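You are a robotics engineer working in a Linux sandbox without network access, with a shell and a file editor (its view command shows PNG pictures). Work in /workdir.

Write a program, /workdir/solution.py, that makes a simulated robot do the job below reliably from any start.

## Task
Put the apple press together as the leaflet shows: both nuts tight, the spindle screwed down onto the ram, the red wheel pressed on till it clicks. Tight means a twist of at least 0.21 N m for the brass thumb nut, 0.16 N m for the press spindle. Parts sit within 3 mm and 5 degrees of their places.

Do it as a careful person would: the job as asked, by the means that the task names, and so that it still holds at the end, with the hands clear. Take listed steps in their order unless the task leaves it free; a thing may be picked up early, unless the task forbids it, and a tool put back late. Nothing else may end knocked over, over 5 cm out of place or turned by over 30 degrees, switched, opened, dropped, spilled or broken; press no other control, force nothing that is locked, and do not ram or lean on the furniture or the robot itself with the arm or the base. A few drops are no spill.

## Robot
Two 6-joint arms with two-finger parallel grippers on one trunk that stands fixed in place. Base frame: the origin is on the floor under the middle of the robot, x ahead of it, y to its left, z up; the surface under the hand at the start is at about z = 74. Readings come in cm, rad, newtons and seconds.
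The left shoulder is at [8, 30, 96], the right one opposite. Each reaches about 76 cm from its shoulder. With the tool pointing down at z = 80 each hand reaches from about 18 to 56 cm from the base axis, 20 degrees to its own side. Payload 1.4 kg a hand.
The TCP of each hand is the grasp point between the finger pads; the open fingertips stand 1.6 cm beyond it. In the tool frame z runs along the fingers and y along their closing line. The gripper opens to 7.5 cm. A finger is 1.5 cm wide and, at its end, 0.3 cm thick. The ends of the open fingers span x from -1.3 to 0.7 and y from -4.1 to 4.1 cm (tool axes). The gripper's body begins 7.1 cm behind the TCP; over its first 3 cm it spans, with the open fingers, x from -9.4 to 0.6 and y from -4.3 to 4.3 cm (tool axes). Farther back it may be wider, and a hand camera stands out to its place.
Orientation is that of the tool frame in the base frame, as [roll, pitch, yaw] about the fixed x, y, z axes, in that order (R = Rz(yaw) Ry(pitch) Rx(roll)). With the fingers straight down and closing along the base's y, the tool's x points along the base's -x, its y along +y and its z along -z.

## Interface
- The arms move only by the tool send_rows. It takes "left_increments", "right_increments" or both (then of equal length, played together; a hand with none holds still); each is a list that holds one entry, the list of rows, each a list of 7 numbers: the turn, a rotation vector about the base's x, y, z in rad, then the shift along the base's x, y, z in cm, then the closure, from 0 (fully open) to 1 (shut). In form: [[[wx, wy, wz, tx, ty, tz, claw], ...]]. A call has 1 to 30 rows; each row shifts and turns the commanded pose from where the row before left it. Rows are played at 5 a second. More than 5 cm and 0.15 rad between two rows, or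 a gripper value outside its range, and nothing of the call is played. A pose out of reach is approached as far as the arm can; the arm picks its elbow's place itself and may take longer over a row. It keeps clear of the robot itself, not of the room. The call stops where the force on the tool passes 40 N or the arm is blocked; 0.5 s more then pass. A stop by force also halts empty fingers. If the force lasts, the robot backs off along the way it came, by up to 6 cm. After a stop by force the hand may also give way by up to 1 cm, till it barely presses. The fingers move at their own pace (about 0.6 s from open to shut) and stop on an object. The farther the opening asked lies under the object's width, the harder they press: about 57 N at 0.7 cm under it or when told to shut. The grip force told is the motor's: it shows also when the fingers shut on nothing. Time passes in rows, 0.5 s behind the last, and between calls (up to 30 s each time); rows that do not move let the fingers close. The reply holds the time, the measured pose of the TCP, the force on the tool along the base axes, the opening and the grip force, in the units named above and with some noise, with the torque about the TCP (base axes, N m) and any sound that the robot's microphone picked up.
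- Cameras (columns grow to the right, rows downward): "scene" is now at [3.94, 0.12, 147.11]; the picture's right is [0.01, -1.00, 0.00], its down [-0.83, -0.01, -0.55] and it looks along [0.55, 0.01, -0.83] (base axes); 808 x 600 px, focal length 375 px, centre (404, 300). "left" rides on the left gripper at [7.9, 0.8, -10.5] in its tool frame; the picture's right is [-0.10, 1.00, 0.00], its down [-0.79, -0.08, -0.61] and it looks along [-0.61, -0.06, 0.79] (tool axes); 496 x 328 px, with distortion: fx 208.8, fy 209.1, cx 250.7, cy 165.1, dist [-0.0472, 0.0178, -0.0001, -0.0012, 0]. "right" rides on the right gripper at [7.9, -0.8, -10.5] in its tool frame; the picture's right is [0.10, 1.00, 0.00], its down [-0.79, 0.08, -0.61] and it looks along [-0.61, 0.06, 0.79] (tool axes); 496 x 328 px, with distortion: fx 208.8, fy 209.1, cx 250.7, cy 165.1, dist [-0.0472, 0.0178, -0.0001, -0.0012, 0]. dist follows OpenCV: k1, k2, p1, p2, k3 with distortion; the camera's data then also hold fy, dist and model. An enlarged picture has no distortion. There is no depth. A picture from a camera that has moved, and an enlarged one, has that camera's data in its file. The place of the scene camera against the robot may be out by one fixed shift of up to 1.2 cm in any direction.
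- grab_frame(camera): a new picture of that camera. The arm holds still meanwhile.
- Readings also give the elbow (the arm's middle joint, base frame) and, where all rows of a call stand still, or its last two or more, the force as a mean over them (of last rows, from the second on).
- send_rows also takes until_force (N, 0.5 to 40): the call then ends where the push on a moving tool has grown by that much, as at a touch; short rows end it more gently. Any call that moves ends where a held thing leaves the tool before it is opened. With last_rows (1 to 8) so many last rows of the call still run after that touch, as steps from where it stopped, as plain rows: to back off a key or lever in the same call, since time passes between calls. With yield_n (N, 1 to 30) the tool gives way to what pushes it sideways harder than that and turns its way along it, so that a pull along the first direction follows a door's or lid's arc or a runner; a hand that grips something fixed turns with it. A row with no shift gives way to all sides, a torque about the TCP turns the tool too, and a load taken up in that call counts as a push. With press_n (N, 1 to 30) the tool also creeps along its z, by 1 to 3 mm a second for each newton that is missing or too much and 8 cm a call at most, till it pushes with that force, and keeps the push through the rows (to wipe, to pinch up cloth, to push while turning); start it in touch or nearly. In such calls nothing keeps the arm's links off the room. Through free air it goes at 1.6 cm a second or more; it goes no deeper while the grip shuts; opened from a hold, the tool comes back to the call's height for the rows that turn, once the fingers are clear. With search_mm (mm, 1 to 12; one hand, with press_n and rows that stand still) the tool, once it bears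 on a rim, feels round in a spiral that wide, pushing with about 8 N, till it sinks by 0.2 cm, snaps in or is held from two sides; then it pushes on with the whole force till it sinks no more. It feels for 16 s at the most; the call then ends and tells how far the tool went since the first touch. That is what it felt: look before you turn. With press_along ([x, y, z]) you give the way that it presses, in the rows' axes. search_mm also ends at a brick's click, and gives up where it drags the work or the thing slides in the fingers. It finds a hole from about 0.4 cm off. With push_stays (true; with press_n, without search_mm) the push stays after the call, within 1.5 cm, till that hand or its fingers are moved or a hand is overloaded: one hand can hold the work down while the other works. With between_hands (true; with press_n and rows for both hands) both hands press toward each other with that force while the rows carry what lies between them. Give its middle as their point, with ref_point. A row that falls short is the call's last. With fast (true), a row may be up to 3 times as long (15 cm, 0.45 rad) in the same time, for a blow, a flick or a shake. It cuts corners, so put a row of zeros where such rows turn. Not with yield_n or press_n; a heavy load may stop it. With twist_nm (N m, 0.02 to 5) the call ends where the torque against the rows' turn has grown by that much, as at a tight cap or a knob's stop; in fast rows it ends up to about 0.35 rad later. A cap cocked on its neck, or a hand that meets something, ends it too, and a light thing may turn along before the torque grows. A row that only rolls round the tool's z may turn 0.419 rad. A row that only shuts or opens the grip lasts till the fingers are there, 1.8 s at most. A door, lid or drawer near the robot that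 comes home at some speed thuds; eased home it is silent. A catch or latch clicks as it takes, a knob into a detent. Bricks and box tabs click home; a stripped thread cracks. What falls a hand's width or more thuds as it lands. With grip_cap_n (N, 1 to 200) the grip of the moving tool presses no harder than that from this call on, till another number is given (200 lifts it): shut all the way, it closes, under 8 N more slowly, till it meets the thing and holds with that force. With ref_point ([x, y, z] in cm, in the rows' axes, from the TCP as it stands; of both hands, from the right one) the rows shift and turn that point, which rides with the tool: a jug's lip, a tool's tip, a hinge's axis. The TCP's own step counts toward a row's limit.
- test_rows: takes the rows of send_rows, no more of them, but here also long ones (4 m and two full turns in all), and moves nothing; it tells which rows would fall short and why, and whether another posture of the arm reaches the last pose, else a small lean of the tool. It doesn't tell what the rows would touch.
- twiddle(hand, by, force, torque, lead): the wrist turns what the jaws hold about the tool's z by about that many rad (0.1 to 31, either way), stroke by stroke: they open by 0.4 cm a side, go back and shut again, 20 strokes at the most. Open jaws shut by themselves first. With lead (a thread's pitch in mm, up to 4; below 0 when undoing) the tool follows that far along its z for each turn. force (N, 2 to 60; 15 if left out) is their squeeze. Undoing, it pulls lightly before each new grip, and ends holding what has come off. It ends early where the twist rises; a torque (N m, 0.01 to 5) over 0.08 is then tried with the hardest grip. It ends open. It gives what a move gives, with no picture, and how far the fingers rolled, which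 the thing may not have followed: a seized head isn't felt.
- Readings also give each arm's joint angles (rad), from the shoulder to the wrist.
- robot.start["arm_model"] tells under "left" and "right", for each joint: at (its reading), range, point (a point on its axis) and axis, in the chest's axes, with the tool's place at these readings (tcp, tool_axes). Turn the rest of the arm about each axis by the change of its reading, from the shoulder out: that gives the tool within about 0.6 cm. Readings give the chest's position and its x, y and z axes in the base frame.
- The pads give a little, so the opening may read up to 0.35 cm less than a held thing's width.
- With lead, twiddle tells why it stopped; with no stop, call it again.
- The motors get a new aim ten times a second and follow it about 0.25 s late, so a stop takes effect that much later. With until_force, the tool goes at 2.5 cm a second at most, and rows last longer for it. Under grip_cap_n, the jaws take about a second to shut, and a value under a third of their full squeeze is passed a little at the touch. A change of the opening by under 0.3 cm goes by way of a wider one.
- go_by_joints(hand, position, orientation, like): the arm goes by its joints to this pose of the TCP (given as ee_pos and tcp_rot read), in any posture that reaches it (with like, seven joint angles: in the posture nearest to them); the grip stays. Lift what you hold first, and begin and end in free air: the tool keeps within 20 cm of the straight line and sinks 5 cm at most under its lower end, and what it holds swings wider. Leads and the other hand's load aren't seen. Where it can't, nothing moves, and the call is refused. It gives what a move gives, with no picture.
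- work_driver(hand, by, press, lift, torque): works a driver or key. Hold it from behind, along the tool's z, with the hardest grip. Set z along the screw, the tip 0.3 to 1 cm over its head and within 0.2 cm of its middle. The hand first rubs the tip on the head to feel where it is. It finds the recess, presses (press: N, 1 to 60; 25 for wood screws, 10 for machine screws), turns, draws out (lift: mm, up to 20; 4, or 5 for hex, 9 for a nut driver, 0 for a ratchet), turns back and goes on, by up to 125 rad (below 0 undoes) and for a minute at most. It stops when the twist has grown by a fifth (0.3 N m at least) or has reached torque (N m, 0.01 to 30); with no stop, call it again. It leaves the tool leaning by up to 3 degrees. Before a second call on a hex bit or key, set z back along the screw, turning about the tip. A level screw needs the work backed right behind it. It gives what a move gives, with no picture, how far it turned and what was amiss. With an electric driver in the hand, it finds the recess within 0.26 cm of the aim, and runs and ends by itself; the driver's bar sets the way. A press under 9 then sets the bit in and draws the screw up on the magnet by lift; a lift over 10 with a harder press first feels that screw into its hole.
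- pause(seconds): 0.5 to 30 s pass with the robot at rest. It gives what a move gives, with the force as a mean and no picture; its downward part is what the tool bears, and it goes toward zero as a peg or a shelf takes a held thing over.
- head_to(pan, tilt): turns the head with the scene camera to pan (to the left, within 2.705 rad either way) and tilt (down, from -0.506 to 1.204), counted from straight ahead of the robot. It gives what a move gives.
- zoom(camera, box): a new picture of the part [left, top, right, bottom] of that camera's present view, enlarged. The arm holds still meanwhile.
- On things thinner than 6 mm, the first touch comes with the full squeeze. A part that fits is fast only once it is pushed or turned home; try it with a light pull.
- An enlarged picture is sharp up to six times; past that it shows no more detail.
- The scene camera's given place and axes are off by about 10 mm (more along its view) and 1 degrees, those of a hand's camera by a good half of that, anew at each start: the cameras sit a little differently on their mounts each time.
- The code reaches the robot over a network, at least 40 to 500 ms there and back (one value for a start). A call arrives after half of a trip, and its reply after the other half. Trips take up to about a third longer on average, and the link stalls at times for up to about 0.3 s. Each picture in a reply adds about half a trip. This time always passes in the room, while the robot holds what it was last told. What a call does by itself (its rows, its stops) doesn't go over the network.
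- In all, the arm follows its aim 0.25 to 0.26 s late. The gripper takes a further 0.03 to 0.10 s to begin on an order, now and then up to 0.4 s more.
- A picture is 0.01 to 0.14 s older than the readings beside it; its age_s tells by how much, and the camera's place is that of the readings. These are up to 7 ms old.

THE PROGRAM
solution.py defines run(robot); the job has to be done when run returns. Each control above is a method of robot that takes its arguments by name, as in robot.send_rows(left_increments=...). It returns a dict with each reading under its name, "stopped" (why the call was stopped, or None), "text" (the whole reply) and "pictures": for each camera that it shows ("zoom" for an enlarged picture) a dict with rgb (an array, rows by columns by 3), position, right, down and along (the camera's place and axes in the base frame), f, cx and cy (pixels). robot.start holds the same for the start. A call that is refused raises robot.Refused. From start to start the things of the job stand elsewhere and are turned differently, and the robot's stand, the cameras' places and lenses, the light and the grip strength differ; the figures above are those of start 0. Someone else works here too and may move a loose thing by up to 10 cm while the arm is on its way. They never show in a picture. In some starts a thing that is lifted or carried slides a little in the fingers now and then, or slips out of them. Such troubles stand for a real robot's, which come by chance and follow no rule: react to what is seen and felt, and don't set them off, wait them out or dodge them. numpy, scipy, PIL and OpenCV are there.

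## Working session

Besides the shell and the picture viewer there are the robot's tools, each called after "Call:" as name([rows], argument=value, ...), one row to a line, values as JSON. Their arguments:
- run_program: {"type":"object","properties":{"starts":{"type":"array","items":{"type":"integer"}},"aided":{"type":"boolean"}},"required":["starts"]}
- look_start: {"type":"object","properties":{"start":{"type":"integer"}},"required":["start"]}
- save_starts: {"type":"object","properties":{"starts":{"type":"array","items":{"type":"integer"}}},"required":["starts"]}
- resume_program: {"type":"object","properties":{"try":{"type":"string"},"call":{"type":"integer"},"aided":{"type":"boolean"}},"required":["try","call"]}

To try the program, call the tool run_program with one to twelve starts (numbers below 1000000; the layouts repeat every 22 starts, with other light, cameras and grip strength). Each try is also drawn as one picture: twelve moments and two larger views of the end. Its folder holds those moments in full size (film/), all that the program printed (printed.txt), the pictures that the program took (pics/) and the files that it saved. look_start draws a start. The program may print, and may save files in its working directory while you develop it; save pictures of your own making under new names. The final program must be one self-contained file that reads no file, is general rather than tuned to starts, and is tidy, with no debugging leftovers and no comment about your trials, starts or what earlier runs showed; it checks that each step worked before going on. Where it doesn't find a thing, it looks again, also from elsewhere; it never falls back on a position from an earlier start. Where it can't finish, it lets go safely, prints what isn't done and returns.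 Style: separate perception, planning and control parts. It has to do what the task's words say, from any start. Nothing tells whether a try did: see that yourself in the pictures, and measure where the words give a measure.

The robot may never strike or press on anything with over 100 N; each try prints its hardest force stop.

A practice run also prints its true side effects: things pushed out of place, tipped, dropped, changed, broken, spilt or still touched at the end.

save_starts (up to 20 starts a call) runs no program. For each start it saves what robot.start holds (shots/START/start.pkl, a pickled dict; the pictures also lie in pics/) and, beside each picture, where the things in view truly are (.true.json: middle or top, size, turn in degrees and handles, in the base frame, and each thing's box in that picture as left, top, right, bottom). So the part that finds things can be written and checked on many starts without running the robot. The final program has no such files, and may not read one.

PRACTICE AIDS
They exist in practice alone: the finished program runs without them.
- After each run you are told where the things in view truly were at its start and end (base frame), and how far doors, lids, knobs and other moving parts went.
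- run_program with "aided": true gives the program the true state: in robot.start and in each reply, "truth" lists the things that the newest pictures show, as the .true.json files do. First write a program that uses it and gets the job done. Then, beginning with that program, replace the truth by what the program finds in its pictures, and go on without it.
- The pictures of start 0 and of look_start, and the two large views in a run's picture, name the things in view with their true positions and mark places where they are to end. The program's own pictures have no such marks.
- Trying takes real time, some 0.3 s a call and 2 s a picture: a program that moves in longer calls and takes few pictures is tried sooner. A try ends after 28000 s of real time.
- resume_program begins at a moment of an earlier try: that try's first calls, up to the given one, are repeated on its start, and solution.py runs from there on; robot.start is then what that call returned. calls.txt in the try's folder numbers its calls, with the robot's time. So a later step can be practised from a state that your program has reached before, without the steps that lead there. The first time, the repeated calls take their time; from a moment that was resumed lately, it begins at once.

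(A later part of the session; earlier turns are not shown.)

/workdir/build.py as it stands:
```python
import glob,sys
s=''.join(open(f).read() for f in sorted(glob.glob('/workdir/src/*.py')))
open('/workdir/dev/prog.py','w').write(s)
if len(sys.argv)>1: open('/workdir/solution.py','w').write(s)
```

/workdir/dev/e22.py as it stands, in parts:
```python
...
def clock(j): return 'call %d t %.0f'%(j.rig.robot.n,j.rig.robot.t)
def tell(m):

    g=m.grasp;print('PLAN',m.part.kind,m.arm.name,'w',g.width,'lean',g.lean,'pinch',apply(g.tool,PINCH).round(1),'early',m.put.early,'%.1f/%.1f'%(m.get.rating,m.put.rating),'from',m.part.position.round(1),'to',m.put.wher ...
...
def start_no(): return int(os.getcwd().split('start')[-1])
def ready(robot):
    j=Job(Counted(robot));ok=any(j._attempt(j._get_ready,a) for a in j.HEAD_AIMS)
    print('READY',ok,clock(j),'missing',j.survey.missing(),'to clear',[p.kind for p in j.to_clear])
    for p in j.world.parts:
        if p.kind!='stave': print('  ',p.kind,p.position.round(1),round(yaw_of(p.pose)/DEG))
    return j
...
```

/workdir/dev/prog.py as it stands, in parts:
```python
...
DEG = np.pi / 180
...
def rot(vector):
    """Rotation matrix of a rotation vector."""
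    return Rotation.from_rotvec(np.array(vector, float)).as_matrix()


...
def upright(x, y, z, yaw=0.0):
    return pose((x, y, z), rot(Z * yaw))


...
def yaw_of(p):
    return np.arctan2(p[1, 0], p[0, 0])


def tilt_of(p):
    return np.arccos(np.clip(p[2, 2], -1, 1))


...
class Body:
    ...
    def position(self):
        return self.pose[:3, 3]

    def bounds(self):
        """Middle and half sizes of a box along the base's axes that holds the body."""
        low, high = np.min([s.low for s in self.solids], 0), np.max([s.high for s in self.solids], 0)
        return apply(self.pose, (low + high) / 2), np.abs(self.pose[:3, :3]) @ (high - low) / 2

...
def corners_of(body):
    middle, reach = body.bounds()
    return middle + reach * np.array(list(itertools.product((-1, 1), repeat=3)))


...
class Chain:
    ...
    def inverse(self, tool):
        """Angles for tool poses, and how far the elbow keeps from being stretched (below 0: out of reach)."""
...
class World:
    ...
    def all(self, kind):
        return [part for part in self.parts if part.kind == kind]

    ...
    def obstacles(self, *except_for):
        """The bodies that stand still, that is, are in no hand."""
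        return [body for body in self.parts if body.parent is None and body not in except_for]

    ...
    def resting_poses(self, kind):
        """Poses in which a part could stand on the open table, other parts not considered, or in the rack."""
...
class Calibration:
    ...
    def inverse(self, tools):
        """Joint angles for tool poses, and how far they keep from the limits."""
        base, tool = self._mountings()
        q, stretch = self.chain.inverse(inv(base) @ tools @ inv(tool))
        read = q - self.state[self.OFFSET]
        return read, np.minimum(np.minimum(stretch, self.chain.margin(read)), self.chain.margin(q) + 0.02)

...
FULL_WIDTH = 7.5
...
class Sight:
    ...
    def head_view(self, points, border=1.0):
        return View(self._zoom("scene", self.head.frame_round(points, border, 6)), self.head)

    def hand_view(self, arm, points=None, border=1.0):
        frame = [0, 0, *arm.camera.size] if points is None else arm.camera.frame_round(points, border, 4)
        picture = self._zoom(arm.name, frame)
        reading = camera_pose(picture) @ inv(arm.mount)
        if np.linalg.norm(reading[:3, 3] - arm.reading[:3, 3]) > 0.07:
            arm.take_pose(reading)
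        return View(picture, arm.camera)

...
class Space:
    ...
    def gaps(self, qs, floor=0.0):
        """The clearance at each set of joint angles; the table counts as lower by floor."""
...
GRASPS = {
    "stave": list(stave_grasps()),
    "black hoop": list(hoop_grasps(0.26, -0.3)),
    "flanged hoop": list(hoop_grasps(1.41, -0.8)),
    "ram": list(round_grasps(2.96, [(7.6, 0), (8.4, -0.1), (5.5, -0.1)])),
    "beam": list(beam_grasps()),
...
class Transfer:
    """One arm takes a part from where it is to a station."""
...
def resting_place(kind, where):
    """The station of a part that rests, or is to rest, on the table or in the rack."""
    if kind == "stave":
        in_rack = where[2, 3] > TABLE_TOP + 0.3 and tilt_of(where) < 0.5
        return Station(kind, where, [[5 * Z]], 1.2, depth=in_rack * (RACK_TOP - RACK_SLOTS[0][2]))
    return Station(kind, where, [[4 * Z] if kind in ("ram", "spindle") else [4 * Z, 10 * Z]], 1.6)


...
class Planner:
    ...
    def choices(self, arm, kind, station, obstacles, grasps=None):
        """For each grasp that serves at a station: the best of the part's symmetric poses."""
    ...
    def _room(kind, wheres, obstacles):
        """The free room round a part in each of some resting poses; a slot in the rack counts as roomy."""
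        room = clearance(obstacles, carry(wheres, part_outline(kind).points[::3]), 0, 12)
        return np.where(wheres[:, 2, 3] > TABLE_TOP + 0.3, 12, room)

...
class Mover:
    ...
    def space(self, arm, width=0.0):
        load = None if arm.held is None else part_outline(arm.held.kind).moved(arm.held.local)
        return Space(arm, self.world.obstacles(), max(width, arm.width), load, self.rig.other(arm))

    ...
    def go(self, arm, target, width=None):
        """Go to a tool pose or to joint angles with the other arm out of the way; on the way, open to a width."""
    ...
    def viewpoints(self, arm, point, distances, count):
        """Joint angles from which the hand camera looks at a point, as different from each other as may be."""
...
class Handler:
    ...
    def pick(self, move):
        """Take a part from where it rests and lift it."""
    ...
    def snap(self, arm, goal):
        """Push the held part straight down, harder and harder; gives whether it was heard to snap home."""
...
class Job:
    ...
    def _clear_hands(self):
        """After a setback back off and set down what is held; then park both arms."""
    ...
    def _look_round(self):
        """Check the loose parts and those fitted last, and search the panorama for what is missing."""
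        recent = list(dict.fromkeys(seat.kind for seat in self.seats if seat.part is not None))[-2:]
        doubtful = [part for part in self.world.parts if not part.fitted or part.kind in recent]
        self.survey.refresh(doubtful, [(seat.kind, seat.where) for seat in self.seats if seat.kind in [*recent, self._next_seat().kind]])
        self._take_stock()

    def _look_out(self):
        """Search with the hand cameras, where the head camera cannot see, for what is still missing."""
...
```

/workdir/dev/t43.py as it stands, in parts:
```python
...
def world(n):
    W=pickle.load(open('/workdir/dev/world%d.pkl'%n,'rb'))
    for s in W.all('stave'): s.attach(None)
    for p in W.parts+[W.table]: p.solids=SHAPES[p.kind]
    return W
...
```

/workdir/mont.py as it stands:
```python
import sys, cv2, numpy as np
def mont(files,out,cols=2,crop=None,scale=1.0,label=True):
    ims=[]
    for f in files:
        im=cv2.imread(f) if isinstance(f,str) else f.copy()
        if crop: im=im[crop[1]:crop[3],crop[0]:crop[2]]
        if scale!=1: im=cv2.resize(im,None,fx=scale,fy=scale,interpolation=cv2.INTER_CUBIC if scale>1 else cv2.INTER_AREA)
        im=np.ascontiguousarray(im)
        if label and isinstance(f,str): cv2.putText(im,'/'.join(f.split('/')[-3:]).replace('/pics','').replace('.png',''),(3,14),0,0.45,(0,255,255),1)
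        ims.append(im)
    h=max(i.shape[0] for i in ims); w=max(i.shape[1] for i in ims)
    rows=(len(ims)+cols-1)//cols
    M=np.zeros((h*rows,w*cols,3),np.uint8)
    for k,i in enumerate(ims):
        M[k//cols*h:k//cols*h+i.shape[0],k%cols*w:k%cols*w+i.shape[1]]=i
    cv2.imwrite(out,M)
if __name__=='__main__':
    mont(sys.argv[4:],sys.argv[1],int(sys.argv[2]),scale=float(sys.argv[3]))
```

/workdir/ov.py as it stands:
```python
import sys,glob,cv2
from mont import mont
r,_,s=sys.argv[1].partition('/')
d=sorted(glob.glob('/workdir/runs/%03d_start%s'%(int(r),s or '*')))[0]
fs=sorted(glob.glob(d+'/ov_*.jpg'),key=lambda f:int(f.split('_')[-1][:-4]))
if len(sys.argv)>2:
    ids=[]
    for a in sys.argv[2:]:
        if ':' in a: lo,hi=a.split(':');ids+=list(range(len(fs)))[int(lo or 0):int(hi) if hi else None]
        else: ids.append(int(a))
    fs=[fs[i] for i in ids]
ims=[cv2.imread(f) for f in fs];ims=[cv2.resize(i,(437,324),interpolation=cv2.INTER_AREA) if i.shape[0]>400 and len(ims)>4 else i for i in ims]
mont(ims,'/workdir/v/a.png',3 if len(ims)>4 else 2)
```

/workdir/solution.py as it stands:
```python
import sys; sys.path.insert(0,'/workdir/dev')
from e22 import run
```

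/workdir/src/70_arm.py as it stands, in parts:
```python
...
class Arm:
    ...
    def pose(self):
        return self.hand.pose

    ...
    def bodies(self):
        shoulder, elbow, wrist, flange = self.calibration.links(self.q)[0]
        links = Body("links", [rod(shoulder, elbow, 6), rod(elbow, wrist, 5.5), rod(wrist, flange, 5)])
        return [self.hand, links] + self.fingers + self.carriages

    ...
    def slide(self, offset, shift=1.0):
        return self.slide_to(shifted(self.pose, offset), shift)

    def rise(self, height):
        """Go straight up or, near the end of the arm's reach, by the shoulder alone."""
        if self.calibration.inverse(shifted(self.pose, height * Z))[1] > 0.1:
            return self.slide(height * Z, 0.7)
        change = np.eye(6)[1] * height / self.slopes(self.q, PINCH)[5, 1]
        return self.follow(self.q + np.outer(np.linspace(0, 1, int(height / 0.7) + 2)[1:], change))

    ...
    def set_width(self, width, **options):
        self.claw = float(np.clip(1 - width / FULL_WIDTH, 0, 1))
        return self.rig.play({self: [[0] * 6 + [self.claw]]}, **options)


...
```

```bash
cd /workdir; cat src/40_edges.py; cat dev/e6.py dev/harness.py
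```

```text
# =============================================================================
# Perception: fitting the models' edges to pictures
# =============================================================================

def ramp(value, low, high):
    return np.clip((value - low) / (high - low), 0, 1)


def material_odds(rgb):
    """How well each colour suits each material (first axis), from 0 to 1."""
    r, g, b = np.moveaxis(rgb, -1, 0)
    value = np.maximum(np.maximum(r, g), b)
    coloured = ramp((r - b) / (value + 0.06), 0.15, 0.3)
    yellowish = ramp((g - b) / np.maximum(r - b, 0.02), 0.2, 0.36)
    dark = ramp(value, 0.42, 0.24) * (1 - coloured)
    wood = coloured * yellowish
    red = np.maximum(coloured * (1 - yellowish), ramp(value, 0.14, 0.08))
    return np.stack([red, wood, np.maximum(wood, 0.5 * dark), 1 - 0.85 * coloured, np.maximum(dark, ramp(value, 0.3, 0.15)),
                     dark, (1 - coloured) * ramp(value, 0.1, 0.3), np.full_like(r, 0.8)])


class Camera(Body):
    """A camera, with the gains that make the table look plain grey in its pictures."""

    def __init__(self, name, picture, where, parent=None):
        super().__init__(name, [], where, parent, spread(0.7, 0.7))
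        self.f, self.centre = picture["f"], np.array([picture["cx"], picture["cy"]])
        self.size = np.array(np.shape(picture["rgb"])[1::-1], float)
        self.gain = np.ones(3)

    def frame_round(self, points, border, zoom):
        """The box to enlarge, by zoom at the most, so as to see some points with a border in cm."""
        seen = apply(inv(self.pose), points)
        pixels = np.vstack([(seen[:, :2] + sign * border) * self.f / np.maximum(seen[:, 2:], 3) for sign in (-1, 1)])
        low, high = (np.clip(corner + self.centre, 0, self.size) for corner in (pixels.min(0), pixels.max(0)))
        half = np.clip(np.max((high - low) / self.size), 1 / zoom, 1) * self.size / 2
        middle = np.clip((low + high) / 2, half, self.size - half)
        return [*(middle - half), *(middle + half)]

    def balance(self, view, table_points):
        colours = view.sample(view.project(table_points[view.shows(table_points)])[0][None])[0]
        change = 0.76 / np.median(colours[colours.sum(1) >= np.percentile(colours.sum(1), 40)], 0)
        self.gain = self.gain * change
        view.image *= change.astype(np.float32)


def camera_pose(picture):
    u, _, vt = np.linalg.svd(np.column_stack([picture["right"], picture["down"], picture["along"]]))
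    return pose(picture["position"], u @ vt)


class View:
    """One picture without distortion, and the camera body that it was taken from."""

    def __init__(self, picture, camera):
        self.image = np.asarray(picture["rgb"], np.float32) * (camera.gain / 255).astype(np.float32)
        self.f = float(picture["f"])
        self.centre = np.array([picture["cx"], picture["cy"]], float) - 0.5
        self.size = np.array(self.image.shape[1::-1])
        self.camera = camera

    def project(self, points):
        """Pixels and depths of points."""
        p = apply(inv(self.camera.pose), points)
        return self.centre + self.f * p[..., :2] / np.maximum(p[..., 2:], 1e-3), p[..., 2]

    def rays(self, pixels):
        flat = (np.asarray(pixels, float) - self.centre) / self.f
        return unit(np.concatenate([flat, np.ones(flat.shape[:-1] + (1,))], -1)) @ self.camera.pose[:3, :3].T

    def on_plane(self, pixels, height):
        eye, rays = self.camera.position, self.rays(pixels)
        return eye + rays * ((height - eye[2]) / np.minimum(rays[..., 2], -1e-3))[..., None]

    def shows(self, points, border=4):
        pixels, depth = self.project(points)
        return (depth > 2) & np.all((pixels > border) & (pixels < self.size - 1 - border), -1)

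    def sample(self, pixels):
        flat = pixels.reshape(len(pixels), -1, 2).astype(np.float32)
        colours = cv2.remap(self.image, flat[..., 0], flat[..., 1], cv2.INTER_LINEAR, borderMode=cv2.BORDER_REPLICATE)
        return colours.reshape(pixels.shape[:-1] + (3,))


def cast(bodies, eye, rays):
    """Distance, material, normal and body number of what each ray meets first."""
    depth, material = np.full(len(rays), np.inf), np.full(len(rays), ROOM)
    normal, owner = np.zeros((len(rays), 3)), np.full(len(rays), -1)
    for number, body in enumerate(bodies):
        if not body.solids:
            continue
        where = body.pose
        local_eye, local_rays = apply(inv(where), eye), rays @ where[:3, :3]
        offsets = np.array([s.centre for s in body.solids]) - local_eye
        limits = np.sum(offsets ** 2, 1) - np.array([s.reach for s in body.solids]) ** 2
        near = (local_rays @ offsets.T > np.sqrt(np.maximum(limits, 0))) | (limits < 0)
        for k in np.flatnonzero(near.any(0)):
            chosen = np.flatnonzero(near[:, k])
            t, normals = body.solids[k].hit(local_eye, local_rays[chosen])
            first = t < depth[chosen]
            chosen = chosen[first]
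            depth[chosen], normal[chosen] = t[first], normals[first] @ where[:3, :3].T
            material[chosen], owner[chosen] = body.solids[k].material, number
    return depth, material, normal, owner


class Edges:
    """The edge points of some bodies that a view should show, with what lies on their two sides."""

    def __init__(self, view, targets, bodies, spacing):
        eye = view.camera.position
        pieces = []
        for number, body in enumerate(targets):
            where = body.pose
            local_eye = apply(inv(where), eye)
            for solid in body.solids:
                step = max(spacing * np.linalg.norm(solid.centre - local_eye) / view.f, 0.15)
                p, t, insets = solid.edges(local_eye, step)
                pieces.append((apply(where, p), t @ where[:3, :3].T, insets @ where[:3, :3].T, np.full(len(p), number)))
        points, tangents, insets, owner = map(np.concatenate, zip(*pieces))
        sight = unit(points - eye)
        keep = np.flatnonzero(view.shows(points) & (np.abs(np.sum(sight * tangents, 1)) < 0.98))
        length = np.linalg.norm(points[keep] - eye, axis=1)
        keep = keep[cast(bodies, eye, sight[keep])[0] > length - 0.08]
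        across = unit(np.cross(sight[keep], tangents[keep]))
        sides = [cast(bodies, eye, unit(sight[keep] + sign * 1.6 / view.f * across)) for sign in (-1, 1)]
        (depth_a, material_a, normal_a, _), (depth_b, material_b, normal_b, _) = sides
        length = np.linalg.norm(points[keep] - eye, axis=1)
        gap = np.abs(np.minimum(depth_a, 1e3) - np.minimum(depth_b, 1e3))
        real = (material_a != material_b) | (np.sum(normal_a * normal_b, 1) < 0.6) | (gap > 1.5)
        real &= np.minimum(depth_a, depth_b) > length - 1.2
        keep = keep[real]
        self.points, self.owner = points[keep] + insets[keep], owner[keep]
        self.materials = np.stack([material_a[real], material_b[real]], 1)
        self.pixels, self.depth = view.project(self.points)
        along = unit(view.project(self.points + 0.01 * tangents[keep])[0] - self.pixels)
        self.normals = along[:, ::-1] * (1, -1)
        ahead = view.project(self.points + 0.01 * across[real])[0] - self.pixels
        self.normals *= np.sign(np.sum(ahead * self.normals, 1))[:, None]
        scale = view.f / self.depth[:, None]
        slant = np.sum(self.normals * (self.pixels - view.centre), 1, keepdims=True) / view.f
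        self.gradient = (scale * np.hstack([self.normals, -slant])) @ view.camera.pose[:3, :3].T

    def search(self, view, reach, count=4):
        """Offsets and weights of the likeliest picture edges across each point, within its reach in pixels."""
        widest = int(np.max(reach))
        steps = np.arange(-widest - 3, widest + 4)
        line = self.pixels[:, None] + steps[:, None] * self.normals[:, None]
        along = 1.3 * self.normals[:, None, ::-1] * (1, -1)
        colours = (view.sample(line - along) + view.sample(line) + view.sample(line + along)) / 3
        change = np.linalg.norm(colours[:, 2:] - colours[:, :-2], axis=-1)
        before, middle, after = change[:, 1:-3], change[:, 2:-2], change[:, 3:-1]
        odds = material_odds(colours)
        rows = np.arange(len(line))
        first, second = odds[self.materials[:, 0], rows], odds[self.materials[:, 1], rows]
        suits = (0.04 + 0.96 * np.maximum(first[:, :-6], first[:, 1:-5])) \
            * (0.04 + 0.96 * np.maximum(second[:, 6:], second[:, 5:-1]))
        faint = 0.03 + 0.05 * colours[:, 3:-3].mean(-1)
        inside = np.all((line[:, 3:-3] > 1) & (line[:, 3:-3] < view.size - 2), -1) \
            & (np.abs(steps[3:-3]) <= np.reshape(reach, (-1, 1)))
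        weight = middle ** 2 / (middle ** 2 + (2 * faint) ** 2) * suits * inside \
            * ((middle >= before) & (middle > after) & (middle > 0.6 * faint))
        offset = steps[3:-3] + 0.5 * (before - after) / np.minimum(before - 2 * middle + after, -1e-6)
        best = np.argsort(-weight, 1)[:, :count]
        weights = np.take_along_axis(weight, best, 1)
        return np.where(weights > 0, np.take_along_axis(offset, best, 1), 0), weights


class Fit:
    """Moves the free bodies, within their covariances, till the targets' edges meet those in the views."""

    OUTLIER = 0.06
    REDUNDANCY = 6.0

    def __init__(self, views, targets, bodies, free, passes=3, seek=True):
        self.views, self.targets, self.bodies, self.free = views, targets, bodies, free
        self.start = [body.local for body in free]
        self.root = block_diag(*[np.linalg.cholesky(body.cov + 1e-12 * np.eye(6)) for body in free])
        self.state = np.zeros(len(self.root))
        self.cov = np.eye(len(self.root))
        self.support = {body: 0.0 for body in targets}
        self.seen = {body: 0 for body in targets}
        self.expected = {body: 0 for body in targets}
        self.random = np.random.default_rng(0)
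        doubt = np.eye(len(self.root)) * seek
        for turn in range(passes):
            if not self._measure(doubt, 9 if turn == 0 else 6):
                break
            self.state = self._seek(doubt) if seek and turn == 0 else self._settle(self.state, (3, 2, 1.4, 1, 1, 1))
            self._place()
            self._judge()
            doubt = 4 * self.cov + 0.01 * seek * np.eye(len(self.root))

    def _measure(self, doubt, spacing):
        """Linearise every edge point's offset and look for picture edges near it."""
        parts = []
        for view in self.views:
            edges = Edges(view, self.targets, self.bodies, spacing)
            if len(edges.points) < 3:
                continue
            jacobian = np.hstack([self._slopes(view, edges, body) for body in self.free]) @ self.root
            deviation = np.sqrt(np.sum(jacobian @ doubt * jacobian, 1))
            reach = np.clip(3 * np.minimum(deviation, np.percentile(deviation, 96)) + 3, 5, 90)
            offsets, weights = edges.search(view, reach, 7 if reach.max() > 12 else 3)
            noise = np.hypot(0.5, 0.025 * view.f / edges.depth)
            parts.append((jacobian, offsets + (jacobian @ self.state)[:, None], weights, noise, edges.owner))
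        if parts:
            width = max(part[1].shape[1] for part in parts)
            self.jacobian, self.noise, self.owner = (np.concatenate([p[k] for p in parts]) for k in (0, 3, 4))
            self.offsets, self.weights = (
                np.vstack([np.pad(p[k], ((0, 0), (0, width - p[k].shape[1]))) for p in parts]) for k in (1, 2))
        return bool(parts)

    def _slopes(self, view, edges, body):
        moves = np.array([body in target.lineage() for target in self.targets], float)[edges.owner]
        moves -= body in view.camera.lineage()
        axes = np.eye(3) if body.parent is None else body.parent.pose[:3, :3]
        turning = np.cross(edges.points - body.position, edges.gradient)
        return moves[:, None] * np.hstack([turning @ axes, edges.gradient @ axes])

    def _matches(self, state, width):
        errors = self.offsets - (self.jacobian @ state)[:, None]
        return errors, self.weights * np.exp(-0.5 * (errors / width[:, None]) ** 2)

    def _score(self, state):
        matches = self._matches(state, 1.5 * self.noise)[1].max(1)
        return np.sum(np.log1p(matches / self.OUTLIER)) / self.REDUNDANCY - 0.5 * state @ state

    def _settle(self, state, widths):
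        for width in widths:
            sigma = self.noise * width
            errors, matches = self._matches(state, 1.5 * sigma)
            shares = matches / (self.OUTLIER + matches.sum(1, keepdims=True)) / (sigma ** 2 * self.REDUNDANCY)[:, None]
            self.information = (self.jacobian.T * shares.sum(1)) @ self.jacobian + np.eye(len(state))
            state = state + np.linalg.solve(self.information, self.jacobian.T @ np.sum(shares * errors, 1) - state)
        return state

    def _seek(self, doubt):
        """Try many states at random, and settle the most promising ones."""
        rows = self.random.permutation(len(self.noise))[:300]
        jacobian, offsets, weights = self.jacobian[rows], self.offsets[rows], self.weights[rows]
        width = np.maximum(0.2 * np.linalg.norm(jacobian, axis=1), 1.5 * self.noise[rows])
        states = self.random.standard_normal((1200, len(self.state))) * self.random.uniform(0.4, 1.4, (1200, 1))
        for shrink in (0.25, 0.12, 0):
            errors = ((offsets - (states @ jacobian.T)[..., None]) / width[:, None]).astype(np.float32)
            scores = np.log1p((weights * np.exp(-0.5 * errors ** 2)).max(2) / 0.2).sum(1) - 0.5 * np.sum(states ** 2, 1)
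            best = states[np.argsort(-scores)[:12]]
            states = np.vstack([best, np.repeat(best, 30, 0) + shrink * self.random.standard_normal((360, len(doubt)))])
            width = np.maximum(0.6 * width, 1.5 * self.noise[rows])
        coarse = max(np.median(width / self.noise[rows]), 2)
        schedule = np.concatenate([np.geomspace(coarse, 1, 8), [1, 1]])
        settled = [self._settle(state, schedule) for state in [self.state, *best[:8]]]
        return self._scan(self._settle(max(settled, key=self._score), (1,)))

    def _scan(self, state):
        """Search along the directions that mostly unmatched edges would tell about, such as a stave's length."""
        possible = (self.jacobian.T / (self.REDUNDANCY * self.noise ** 2)) @ self.jacobian + np.eye(len(state))
        for direction in unit(eigh(possible, self.information)[1].T[:-3:-1]):
            line = state + np.outer(np.linspace(-3, 3, 61), direction)
            state = self._settle(max(line, key=self._score), (1.5, 1, 1))
        return state

    def _place(self):
        for body, start, step in zip(self.free, self.start, (self.root @ self.state).reshape(-1, 6)):
            body.local = stepped(start, step)

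    def _judge(self):
        self.cov = np.linalg.inv(self.information)
        found = self._matches(self.state, 2 * self.noise)[1].max(1) > 0.12
        for number, body in enumerate(self.targets):
            own = found[self.owner == number]
            self.expected[body], self.seen[body] = len(own), int(own.sum())
            self.support[body] = float(own.sum() / max(len(own), 1))

    def bears_out(self, bodies, needed):
        """Whether enough was found of each of some bodies, so far as the views should show them."""
        return all(self.support[body] > needed for body in bodies if self.expected[body] > 10)

    def _rows(self, body):
        return self.root[6 * self.free.index(body):][:6]

    def covariance(self, body):
        return self._rows(body) @ self.cov @ self._rows(body).T

    def recall(self, body, local, cov):
        """Take in where a body was seen before, unless it has clearly moved since."""
        miss, trust = step_between(body.local, local), np.linalg.inv(self.covariance(body) + cov)
        if miss @ trust @ miss < 20:
            gain = self.cov @ self._rows(body).T @ trust
            self.state, self.cov = self.state + gain @ miss, self.cov - gain @ self._rows(body) @ self.cov
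            self._place()

    def undo(self):
        for body, start in zip(self.free, self.start):
            body.local = start
from harness import *
class J: pass
DUMP=[False]
def _gs(v):
    d=dict(v.__dict__);d['image']=cv2.imencode('.png',np.clip(v.image*255/v.camera.gain+.5,0,255).astype('uint8'))[1];d['gain']=v.camera.gain.copy();return d
def _ss(v,d):
    v.__dict__.update(d)
    if 'gain' in d: v.image=(cv2.imdecode(d['image'],1)*d['gain']/255).astype(np.float32)
View.__getstate__=_gs;View.__setstate__=_ss
_fix=Sight.fix
def fix(self,arm,views,landmarks,loose=(),**k):
    if DUMP[0]: pickle.dump((self,arm,views,landmarks,loose),open('fx_%03d.pkl'%NP[0],'wb'))
    T=arm.pose;old=[b.local for b in loose];t=time.time()
    f=_fix(self,arm,views,landmarks,loose,**k)
    print(' fix',NP[0],arm.name[0],'ok' if f.good else 'BAD',' '.join('%s %.2f/%d'%(b.name,f.support[b],f.seen[b]) for b in list(landmarks)[:1]+list(loose)),'| hand',sstep(T,arm.pose),'|',*[sstep(o,b.local) for o,b in zip(old,loose)],'%.1fs'%(time.time()-t))
    for v in views: snap(v,list(landmarks)+list(loose),self.bodies(),'' if f.good else 'BAD')
    return f
Sight.fix=fix
def setup(robot):
    j=J();j.rig=Rig(Counted(robot));j.world=World();j.sight=Sight(j.rig,j.world);j.survey=Survey(j.sight);j.mover=Mover(j.sight);j.planner=Planner(j.rig,j.world)
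    j.mover.clear_the_view();j.survey.first();print('missing',j.survey.missing());j.survey.clues=None
    for arm in j.rig.arms[::-1]:
        j.mover.calibrate(arm);print(arm.name,'gain',arm.camera.gain,sstep(arm.mount,arm.camera.local),'off',arm.calibration.state[:6]/DEG,'bias',arm.bias/DEG)
    return j
def run(robot):
    j=setup(robot);save(j,'setup')
import sys,pickle,os,time,importlib
sys.path.insert(0,'/workdir/dev');sys.path.insert(0,'/workdir')
import prog
from prog import *
from mont import mont
np.set_printoptions(precision=2,suppress=True,linewidth=170)
class Counted:
    def __init__(s,robot,n=0): s.r=robot;s.n=n;s.start=robot.start;s.Refused=robot.Refused;s.t=0
    def __getattr__(s,k):
        if k.startswith('__') or k in('r','n'): raise AttributeError(k)
        f=getattr(s.r,k)
        def g(**kw):
            s.n+=1;r=f(**kw);s.t=r.get('time_s',s.t);return r
        return g
    def __reduce__(s): return (int,(s.n,))
def save(obj,name): pickle.dump(obj,open(name+'.pkl','wb'));print('checkpoint',name,'call',obj.rig.robot.n)
def load(path,robot):
    o=pickle.load(open(path,'rb'));o.rig.robot=Counted(robot,o.rig.robot);fresh(o);return o
def fresh(o):
    for p in o.world.parts+[o.world.table]: p.solids=SHAPES[p.kind]
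    for a in o.rig.arms:
        a.hand.solids=palm_solids(a.side)
        for sign,f,c in zip((-1,1),a.fingers,a.carriages): f.solids=finger_solids(sign);c.solids=carriage_solids(sign,sign==a.side)
def draw(view,targets,bodies,scale=1,spacing=4):
    im=(255*np.clip(view.image[...,::-1],0,1)**.7).astype('uint8')
    im=cv2.resize(im,None,fx=scale,fy=scale,interpolation=cv2.INTER_CUBIC)
    if not targets: return im
    e=Edges(view,targets,bodies,spacing)
    if len(e.pixels)==0: return im
    o,w=e.search(view,4,2); ok=((np.abs(o)<1.5)&(w>.12)).any(1)
    for p,k in zip(e.pixels,ok):
        q=(p+.5)*scale-.5
        cv2.circle(im,(int(round(q[0]*16)),int(round(q[1]*16))),8,(0,255,0) if k else (255,0,255),-1,cv2.LINE_AA,4)
    return im
NP=[0]
def snap(view,targets,bodies,tag=''):
    im=draw(view,targets,bodies,1,7);cv2.putText(im,'%d %s'%(NP[0],tag),(3,14),0,.45,(0,255,255),1);cv2.imwrite('ov_%03d.jpg'%NP[0],im);NP[0]+=1
def tool(p,az,tilt,roll=0): return pose(p,rot(Z*az*DEG)@rot(Y*(np.pi-tilt*DEG))@rot(Z*roll*DEG))
def truth_world():
    cl,D,_,locs=pickle.load(open('/workdir/dev/cam1.pkl','rb'))
    w=World();kinds=['stave']*12+['black hoop','flanged hoop','ram','beam','rack','press','nut','nut','wheel','block','spindle']
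    w.parts=[Part(k,l,cov=spread(1,.15)) for k,l in zip(kinds,locs)]
    w.screens=[Body('leaflet',[box(ROOM,(18,40),(-20,20),(0,27))],w.one('press').pose)]
    return w,cl
def sstep(a,b):
    s=step_between(a,b);return 'turn %s shift %s'%((s[:3]/DEG).round(1),s[3:].round(2))

import builtins
_log=[None]
def _print(*a,**k):
    if os.getcwd().startswith('/workdir/runs'):
        with open('log.txt','a') as f: builtins.print(*a,file=f)
    else: builtins.print(*a,**k)
print=_print;prog.print=_print
```

```bash
cd /workdir; awk '/== STEP 17/,/== STEP 19/' runs/048_start8/log.txt | cut -c1-230 | head -24; echo; awk '/== STEP 16/,/== STEP 19/' runs/048_start13/log.txt | cut -c1-230 | head -30; echo; awk '/== STEP 20/,/== STEP 22/' runs/048_start13/log.txt | cut -c1-200 | tail -42
```

```text
== STEP 17 ram call 613 t 976 real 08:52:52
 panorama 206
  there? black hoop [60.2 -3.8 79.9] ['0.96/131'] vis 0.33
PLAN ram right w 2.96 lean -46 pinch [0.  0.  7.6] early 0 -0.0/-0.1 from [ 53.6 -26.9  74. ] to [60.  -3.7 80. ] seat
   reach 0 turn [-0.1 -0.5  0.1] shift [0.13 0.13 0.17] F [-0.2  0.8 -1.1] w 4.56
 fix 206 r ok stave 0.00/0 ram 0.94/369 | hand turn [-0.1 -0.1  0.2] shift [-0.   -0.03 -0.04] | turn [-0. -0.  0.] shift [-0.    0.01  0.  ] 0.2s
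   reach 0 turn [-0.1 -0.4 -0.1] shift [0.13 0.17 0.21] F [-0.2  0.8 -1.1] w 4.56
   reach 1 turn [-0.1 -0.4  0.1] shift [-0.01  0.12  0.05] F [-0.3 -0.3  3.9] w 4.56
   closed 2.91 2.96
   ## stopped stopped in row 6 (right hand): the held thing left the tool; the commanded pose is now the measured one
!! SETBACK ('the ram slipped out of the fingers',) ['co', '_carry_out', 'pick', 'check']
Setback: the ram slipped out of the fingers
== STEP 18 ram call 627 t 997 real 08:53:08
 panorama 208
  there? black hoop [60.2 -3.8 79.9] ['0.93/131'] vis 0.32
  search ram (array([ 53.8, -27.2,  74. ]), 0, np.float32(1.9423923), False)
PLAN ram right w 2.96 lean -58 pinch [0.  0.  8.4] early 0 -0.0/-0.1 from [ 53.8 -27.2  74. ] to [60.  -3.7 80. ] seat
   reach 0 turn [-0.1 -0.3  0.1] shift [0.1  0.16 0.07] F [-0.5 -0.4 -0.6] w 4.54
 fix 208 r ok stave 0.07/1 ram 0.91/293 | hand turn [-0.1 -0.1  0.2] shift [-0.03 -0.06 -0.04] | turn [-0. -0. -0.] shift [ 0.01 -0.01  0.01] 0.2s
   reach 0 turn [ 0.  -0.2 -0.1] shift [0.14 0.21 0.11] F [-0.5 -0.4 -0.6] w 4.54
   reach 1 turn [ 0.1 -0.6 -0.1] shift [0.02 0.05 0.18] F [ 0.  -0.6  3.2] w 4.54
   closed 2.88 2.96
   reach 2 turn [ 0.3 -0.7 -0.1] shift [ 0.04 -0.01  0.53] F [ 7.1  3.9 -0.3] w 2.88
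 fix 210 r ok press 0.86/499 ram 0.84/294 | hand turn [-0.   0.1 -0.1] shift [ 0.06  0.09 -0.12] | turn [ 0.  -0.4 -0. ] shift [ 0.06  0.   -0.06] 0.4s

== STEP 16 beam call 528 t 874 real 08:51:46
 panorama 178
PLAN beam left w 2.96 lean -48 pinch [0.  0.  3.2] early 0 -0.0/-0.0 from [ 31.8 -27.2  74. ] to [52.3  0.1 91.5] seat
   reach 0 turn [-0.  -0.1 -0.4] shift [ 0.02 -0.03  0.23] F [-0.3  0.9 -0.1] w 4.55
 fix 178 l ok block 0.97/71 beam 0.97/152 | hand turn [-0.1  0.   0. ] shift [ 0.04 -0.03 -0.03] | turn [ 0.  -0.   0.1] shift [-0.02 -0.01  0.  ] 0.1s
   reach 1 turn [-0.2 -0.1 -0.1] shift [ 0.01 -0.07  0.02] F [-0.1  1.6  1.8] w 4.55
 fix 180 l ok block 0.76/64 beam 0.94/304 | hand turn [-0.1  0.   0. ] shift [ 0.04 -0.04  0.01] | turn [0.  0.  0.1] shift [-0.02  0.    0.  ] 0.2s
   reach 0 turn [-0.1 -0.1 -0.1] shift [-0.05 -0.03  0.  ] F [-0.1  1.6  1.8] w 4.55
   reach 5 turn [ 0.3  0.2 -0.2] shift [-0.14  0.15 -0.21] F [0.  0.1 2.5] w 4.55
   closed 2.84 2.96
   ## stopped stopped in row 3 (left hand): the held thing left the tool; the commanded pose is now the measured one
!! SETBACK ('the left arm was stopped: stopped in row 3 (left hand): the held thing left the tool; the commanded pose is now the measured one',) ['place', 'carry', 'go', '_travel']
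Setback: the left arm was stopped: stopped in row 3 (left hand): the held thing left the tool; the commanded pose is now the measured one
== STEP 17 beam call 551 t 914 real 08:52:14
!! SETBACK ('the beam slipped out of the fingers',) ['_step', '_clear_hands', 'back_off', 'check']
Setback: the beam slipped out of the fingers
== STEP 18 beam call 552 t 915 real 08:52:14
 panorama 182
  search beam (array([ 32.6, -26.9,  74. ]), 0, np.float32(1.976367), False)
PLAN beam left w 3.6 lean -50 pinch [-4.   0.   1.2] early 0 -0.2/-0.5 from [ 32.6 -26.9  74. ] to [52.3  0.1 91.5] seat
   reach 0 turn [-0.4 -0.3 -0.2] shift [ 0.1  -0.22  0.25] F [-2.7  3.5 -0.5] w 5.16
 fix 182 l ok block 0.96/86 beam 0.94/561 | hand turn [-0.1 -0.  -0. ] shift [ 0.09  0.   -0.03] | turn [-0.  0. -0.] shift [-0.01  0.    0.01] 0.2s
   reach 1 turn [-0.4 -0.1 -0.1] shift [-0.08 -0.06 -0.04] F [-0.6  0.6  2.3] w 5.16
 fix 184 l ok block 0.86/136 beam 0.96/561 | hand turn [-0.   0.1  0. ] shift [ 0.05 -0.06 -0.01] | turn [-0.  0. -0.] shift [0. 0. 0.] 0.2s
   reach 0 turn [-0.3 -0.2 -0.2] shift [-0.06 -0.   -0.05] F [-0.6  0.6  2.3] w 5.16
   reach 1 turn [-0.4 -0.2 -0.1] shift [-0.03 -0.04  0.05] F [ 1.2 -1.3  0.7] w 5.16
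   closed 3.57 3.6
   reach 0 turn [ 0.   0.2 -0.1] shift [-0.09 -0.1  -0.13] F [-0.3 -1.1 -1.6] w 3.57
 fix 186 l ok press 0.96/359 beam 0.94/466 | hand turn [ 0.1  0.2 -0. ] shift [-0.09 -0.02 -0.01] | turn [ 0.2 -0.1  0. ] shift [-0.02 -0.01 -0.04] 0.4s
   room [0.17 0.3 ] [3.   1.32]

  stroke 9 height 0.35 yaw -37
   reach 3 turn [-0.2  0.1  0.2] shift [-0.1   0.03  0.04] F [-7.5  1.1 -0.9] w 5.13
     spin 136 Tz 0.07 [-4.7 -7.6 -1.2] w 2.81 [-0.09  0.03  1.22] None
   reach 1 turn [-0.2 -0.9 -0.1] shift [ 0.08 -0.03  0.28] F [-3.8  0.3 -0.9] w 5.13
     spin 136 Tz 0.04 [-3.5 -5.7 -0.9] w 2.81 [-0.07 -0.    1.  ] None
   reach 3 turn [-0.1 -0.3  0.2] shift [-0.04  0.11 -0.04] F [-4.4  0.4  0. ] w 5.13
     spin 136 Tz 0.03 [-5.3 -8.  -0.7] w 2.81 [-0.15  0.08  1.22] None
 fix 212 r ok press 0.89/155 nut 1.00/207 | hand turn [-0.  0.  0.] shift [ 0.01 -0.01  0.05] | turn [ 0.1 -0.   0. ] shift [ 0.01 -0.   -0.  ] 0.3s
  stroke 12 height 0.21 yaw -84
   reach 1 turn [-0.  -0.1  0.1] shift [-0.12  0.04  0.2 ] F [ 0.2 -0.7  1.4] w 5.1
!! SETBACK ('the fingers did not close on the nut',) ['_step', '_screw', 'screw', '_grip']
Setback: the fingers did not close on the nut
== STEP 21 nut call 729 t 1313 real 08:57:14
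 panorama 214
 fix 214 r ok press 0.90/157 nut 1.00/169 | hand turn [-0.   0.2  0.1] shift [ 0.07 -0.03  0.01] | turn [0.  0.1 0. ] shift [-0. -0. -0.] 0.3s
  stroke 0 height 0.21 yaw -84
   reach 1 turn [ 0.1 -0.5  0.2] shift [0.09 0.13 0.25] F [ 7.8 -2.   1.3] w 5.02
     spin 140 Tz 0.10 [-7.1 -9.2 -0.2] w 2.81 [-0.12  0.03  1.3 ] None
   reach 1 turn [ 0.1 -0.7 -0. ] shift [ 0.07 -0.    0.3 ] F [ 2.2 -0.2  2.2] w 5.1
     spin 139 Tz 0.04 [-3.9 -5.2 -0.1] w 2.81 [-0.08  0.02  0.83] None
   reach 2 turn [-0.  -0.7 -0. ] shift [0.14 0.02 0.28] F [-9.5  2.5 -2.4] w 5.13
     spin 140 Tz 0.01 [-5.7 -7.5 -0.1] w 2.81 [-0.1   0.05  1.02] None
 fix 216 r ok press 0.87/159 nut 0.98/188 | hand turn [ 0.1 -0.1  0.1] shift [ 0.14  0.08 -0.02] | turn [ 0.  -0.2 -0. ] shift [ 0.08 -0.01 -0.05] 0.3s
  stroke 3 height 0.01 yaw -144
   reach 1 turn [-0.2 -0.3  0.1] shift [ 0.05 -0.06  0.2 ] F [12.7 -1.4  0.1] w 5.13
     spin 140 Tz 0.22 [-7.2 -9.8 -0.5] w 2.81 [-0.13 -0.02  1.16] None
   reach 1 turn [-0.1 -0.1 -0. ] shift [ 0.05 -0.01  0.21] F [ 6.6 -1.7  2. ] w 5.13
   ## stopped stopped in row 5 (right hand): the torque grew by the amount asked; the commanded pose is now the measured one
     spin 4 Tz 0.06 [ 0.9  0.3 -0.6] w 2.81 [-0.09  0.08  0.94] stopped in row 5 (right hand): the torque grew by the amount asked; the commanded pose is now the measured one
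 fix 218 r ok press 0.89/159 nut 1.00/159 | hand turn [ 0.  -0.1  0.1] shift [ 0.14  0.11 -0.01] | turn [-0.  -0.1 -0. ] shift [ 0.   -0.   -0.03] 0.3s
  stroke 5 height -0.03 yaw 72
   reach 1 turn [ 0.  -0.8 -0.1] shift [ 0.07 -0.04  0.03] F [7.6 0.  1.3] w 5.13
     1 Tz 0.03 0.12 [13.4 -3.3  1.8] w 2.87 [0.01 0.11 1.08]
     2 Tz 0.03 0.12 [13.  -2.2  0.7] w 2.84 [0.03 0.09 1.07]
     3 Tz 0.17 0.24 [ 9.8 -1.3  1.8] w 2.84 [0.02 0.09 1.06]
     5 Tz 0.16 0.21 [ 7.4 -2.1  1. ] w 2.81 [-0.    0.09  1.02]
     6 Tz 0.16 0.22 [ 7.6 -2.2  0.9] w 2.81 [-0.02  0.09  1.03]
     7 Tz 0.18 0.24 [ 7.3 -2.4  0.9] w 2.81 [-0.02  0.09  1.02]
     9 Tz 0.15 0.21 [ 8.1 -1.6  1.1] w 2.81 [-0.03  0.08  1.03]
     10 Tz 0.25 0.29 [ 4.7 -2.9 -0.1] w 2.81 [-0.02  0.1   1.02]
     11 Tz 0.50 0.59 [12.1 -2.4  1.2] w 2.81 [-0.03  0.1   1.04]
== STEP 22 nut call 797 t 1466 real 08:59:19
```

```bash
cd /workdir; python3 ov.py 48/8 258:262; cat src/10_geometry.py | sed -n 1,82p; sed -n 1,175p src/20_solids.py | grep -n "class \|def " 
```

```text
import contextlib
import copy
import functools
import itertools

import cv2
import numpy as np
from scipy.linalg import block_diag, eigh
from scipy.spatial import ConvexHull, KDTree
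from scipy.spatial.transform import Rotation

# =============================================================================
# Geometry. Lengths are in cm, angles in rad, poses are 4 x 4 matrices.
# =============================================================================

X, Y, Z = np.eye(3)
DEG = np.pi / 180


def unit(v):
    v = np.asarray(v, float)
    return v / np.maximum(np.linalg.norm(v, axis=-1, keepdims=True), 1e-12)


def rot(vector):
    """Rotation matrix of a rotation vector."""
    return Rotation.from_rotvec(np.array(vector, float)).as_matrix()


def rotvec(matrix):
    return Rotation.from_matrix(np.array(matrix)).as_rotvec()


def pose(position=(0, 0, 0), rotation=None):
    result = np.eye(4)
    result[:3, 3] = position
    if rotation is not None:
        result[:3, :3] = rotation
    return result


def upright(x, y, z, yaw=0.0):
    return pose((x, y, z), rot(Z * yaw))


def inv(p):
    return pose(-p[:3, :3].T @ p[:3, 3], p[:3, :3].T)


def apply(p, points):
    return np.asarray(points, float) @ p[:3, :3].T + p[:3, 3]


def shifted(p, offset):
    return pose(offset) @ p


def turned(p, vector, about):
    """The pose turned by a rotation vector about a point."""
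    r = rot(vector)
    return pose(np.asarray(about) - r @ about, r) @ p


def step_between(a, b):
    """Turn and shift, in base axes, that lead from pose a to pose b."""
    return np.concatenate([rotvec(b[:3, :3] @ a[:3, :3].T), b[:3, 3] - a[:3, 3]])


def stepped(p, step):
    return pose(p[:3, 3] + step[3:], rot(step[:3]) @ p[:3, :3])


def yaw_of(p):
    return np.arctan2(p[1, 0], p[0, 0])


def tilt_of(p):
    return np.arccos(np.clip(p[2, 2], -1, 1))


def wrap(angle, period=2 * np.pi):
    return (angle + period / 2) % period - period / 2
10:class Solid:
13:    def __init__(self, material, low, high, at):
23:class Hull(Solid):
26:    def __init__(self, material, corners, at=None, bevel=0.0):
36:    def distance(self, points):
39:    def hit(self, eye, rays):
49:    def edges(self, eye, spacing):
62:class Tube(Solid):
65:    def __init__(self, material, radius, bottom, top, bore=0.0, at=None):
70:    def distance(self, points):
77:    def hit(self, eye, rays):
94:    def edges(self, eye, spacing):
113:def heading(angle):
117:def circle(radius, count, start=0.0):
121:def prism(material, outline, bottom, top, at=None):
125:def box(material, xs, ys, zs, at=None, bevel=0.0):
129:def rod(a, b, radius):
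137:class Body:
140:    def __init__(self, name, solids, local=None, parent=None, cov=None):
146:    def pose(self):
150:    def position(self):
153:    def bounds(self):
158:    def lineage(self):
161:    def attach(self, parent):
168:def corners_of(body):
173:def spread(turn, shift):
```

View /workdir/v/a.png

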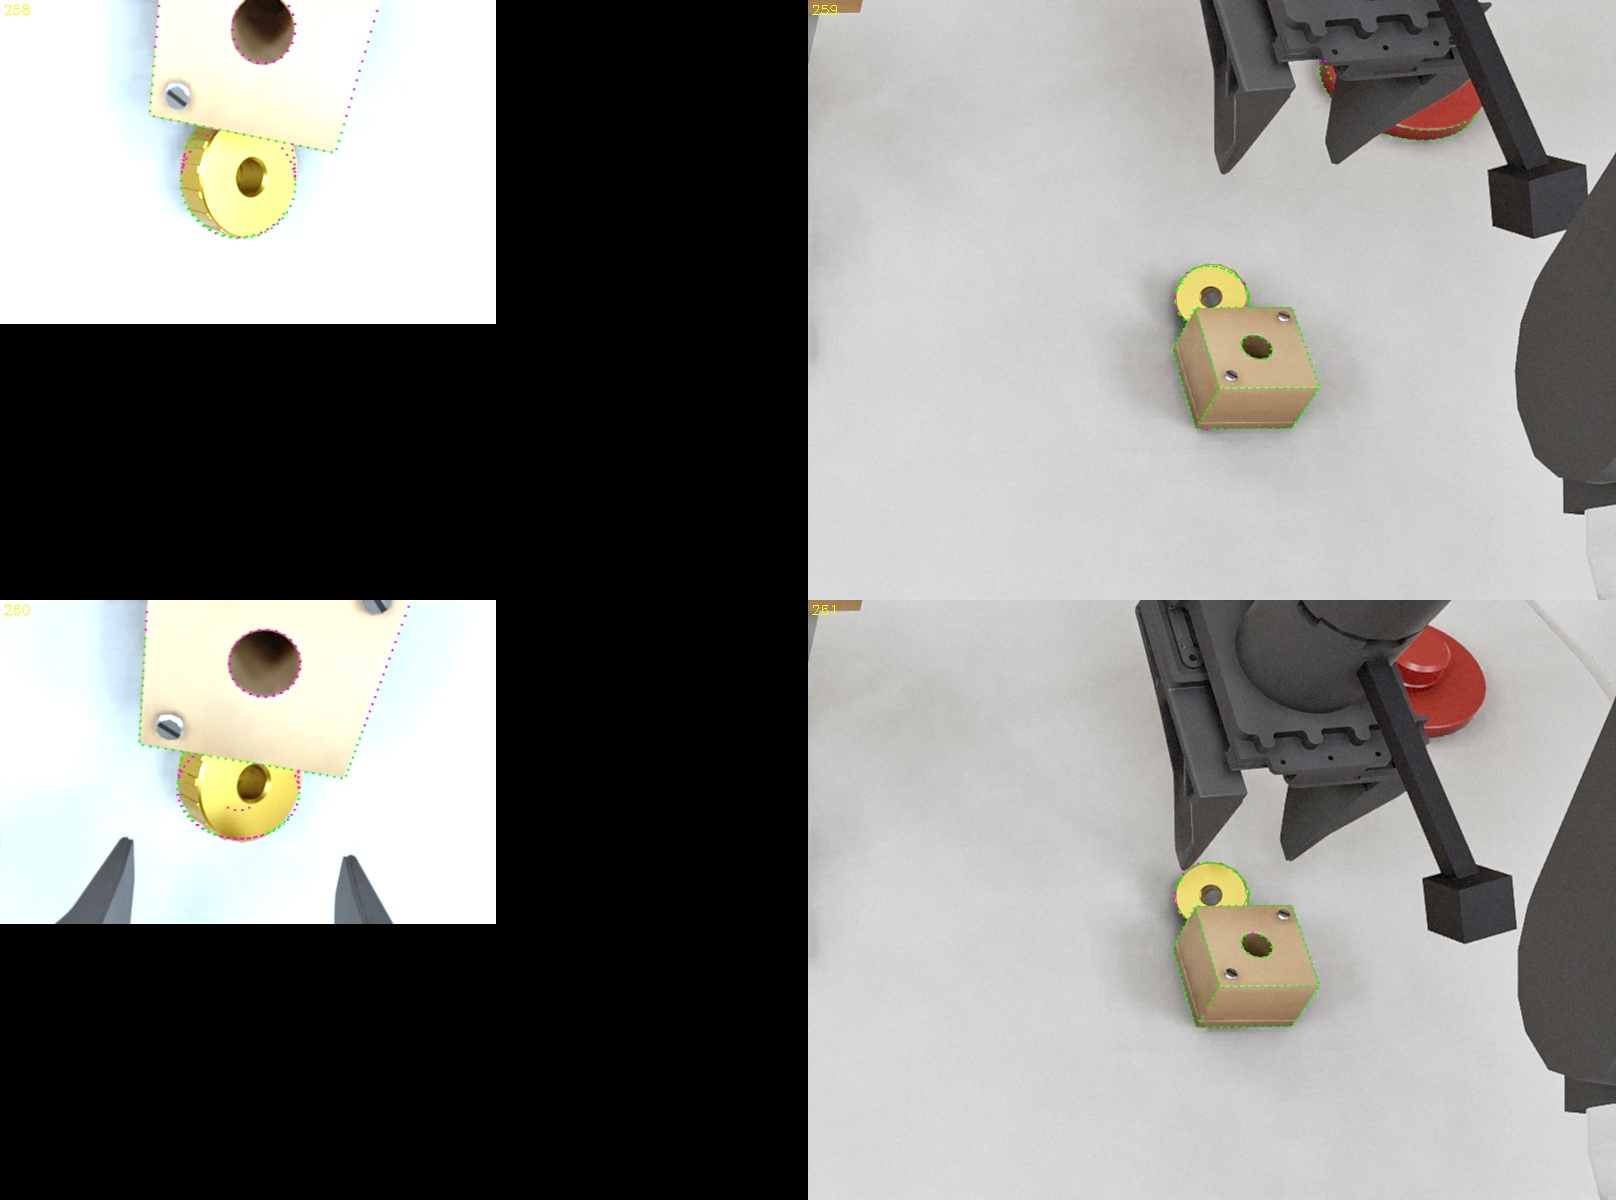

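```bash
cd /workdir/dev; cat > e30.py <<'EOF'
from e22 import *
def drop(j,part,rng,turn):
    P,H=j.planner,j.handler
    src=resting_place(part.kind,part.pose);obs=j.world.obstacles(part)
    opts=[(c.rating+g.merit-0.03*abs(g.lean+(48 if turn>30 else 35)),arm,g,c) for arm in j.rig.arms for g,c in P.choices(arm,part.kind,src,obs,[g for g in GRASPS[part.kind] if g.firm]).items()]
    if not opts: return print('no grasp')
    _,arm,g,c=max(opts,key=lambda o:o[0])
    if c.rating<-1.2: return print('awkward')
    m=Transfer(arm,part,g,src,c,src,c);tell(m);H.pick(m)
    if turn:
        ws=j.world.resting_poses(part.kind);ws=ws[P._room(part.kind,ws,obs)>7]
        cands=[]
        for w in ws[rng.permutation(len(ws))[:40]]:
            for yaw in range(0,360,30):
                t=upright(*w[:3,3],yaw*DEG)@pose(Z*rng.uniform(3,6))@pose(rotation=rot(X*turn*DEG))@g.tool
                cands.append(t)
        qs,mg=arm.calibration.inverse(np.array(cands));qs=qs[mg>0.1];qs=qs[j.mover.space(arm).gaps(qs)>0.8]
        if len(qs): j.mover.go(arm,qs[0])
    else: arm.slide(Z*rng.uniform(0,3))
    print('DROP',part.kind,part.position.round(1),'tilt',tilt_of(part.pose)/DEG)
    j.world.parts.remove(part);arm.held=None;arm.set_width(6.5);arm.rise(6)
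def run(robot):
    j=ready(robot);n=start_no();rng=np.random.default_rng(n)
    try:
        for k,part in enumerate(j.world.all('nut')+j.world.all('spindle')):
            turn=0 if part.kind=='spindle' else (0,45,85,85,70,100)[(2*n+k)%6]
            kind=part.kind
            try: drop(j,part,rng,turn)
            except Setback: j.upset=True
            j._clear_hands();old=list(j.world.parts);j._look_round();j._look_out();j._clear_hands()
            new=[p for p in j.world.parts if p not in old and p.kind==kind]
            print('FOUND',[(p.kind,p.position.round(1),round(tilt_of(p.pose)/DEG),round(yaw_of(p.pose)/DEG)) for p in new],clock(j))
            for p in new[:1]:
                arm=min(j.rig.arms,key=lambda a:np.linalg.norm(a.chain.origin-p.position))
                for i,q in enumerate(j.mover.viewpoints(arm,p.bounds()[0],(20,24,17),2)):
                    j.mover.go(arm,q,FULL_WIDTH)
                    views=[j.sight.hand_view(arm,corners_of(p),3),j.sight.head_view(corners_of(p),3)]
                    pickle.dump((j,arm,p,views),open('ex_%d_%d.pkl'%(k,i),'wb'))
                    for v in views: snap(v,[p],j.sight.bodies(),'ex%d'%k)
    except Exception: print(traceback.format_exc())
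    print('END',clock(j));pickle.dump(j,open('end.pkl','wb'))
EOF
echo "import sys; sys.path.insert(0,'/workdir/dev'); from e30 import run" > ../solution.py; cd ..; python3 build.py
```

```text
(no output)
```

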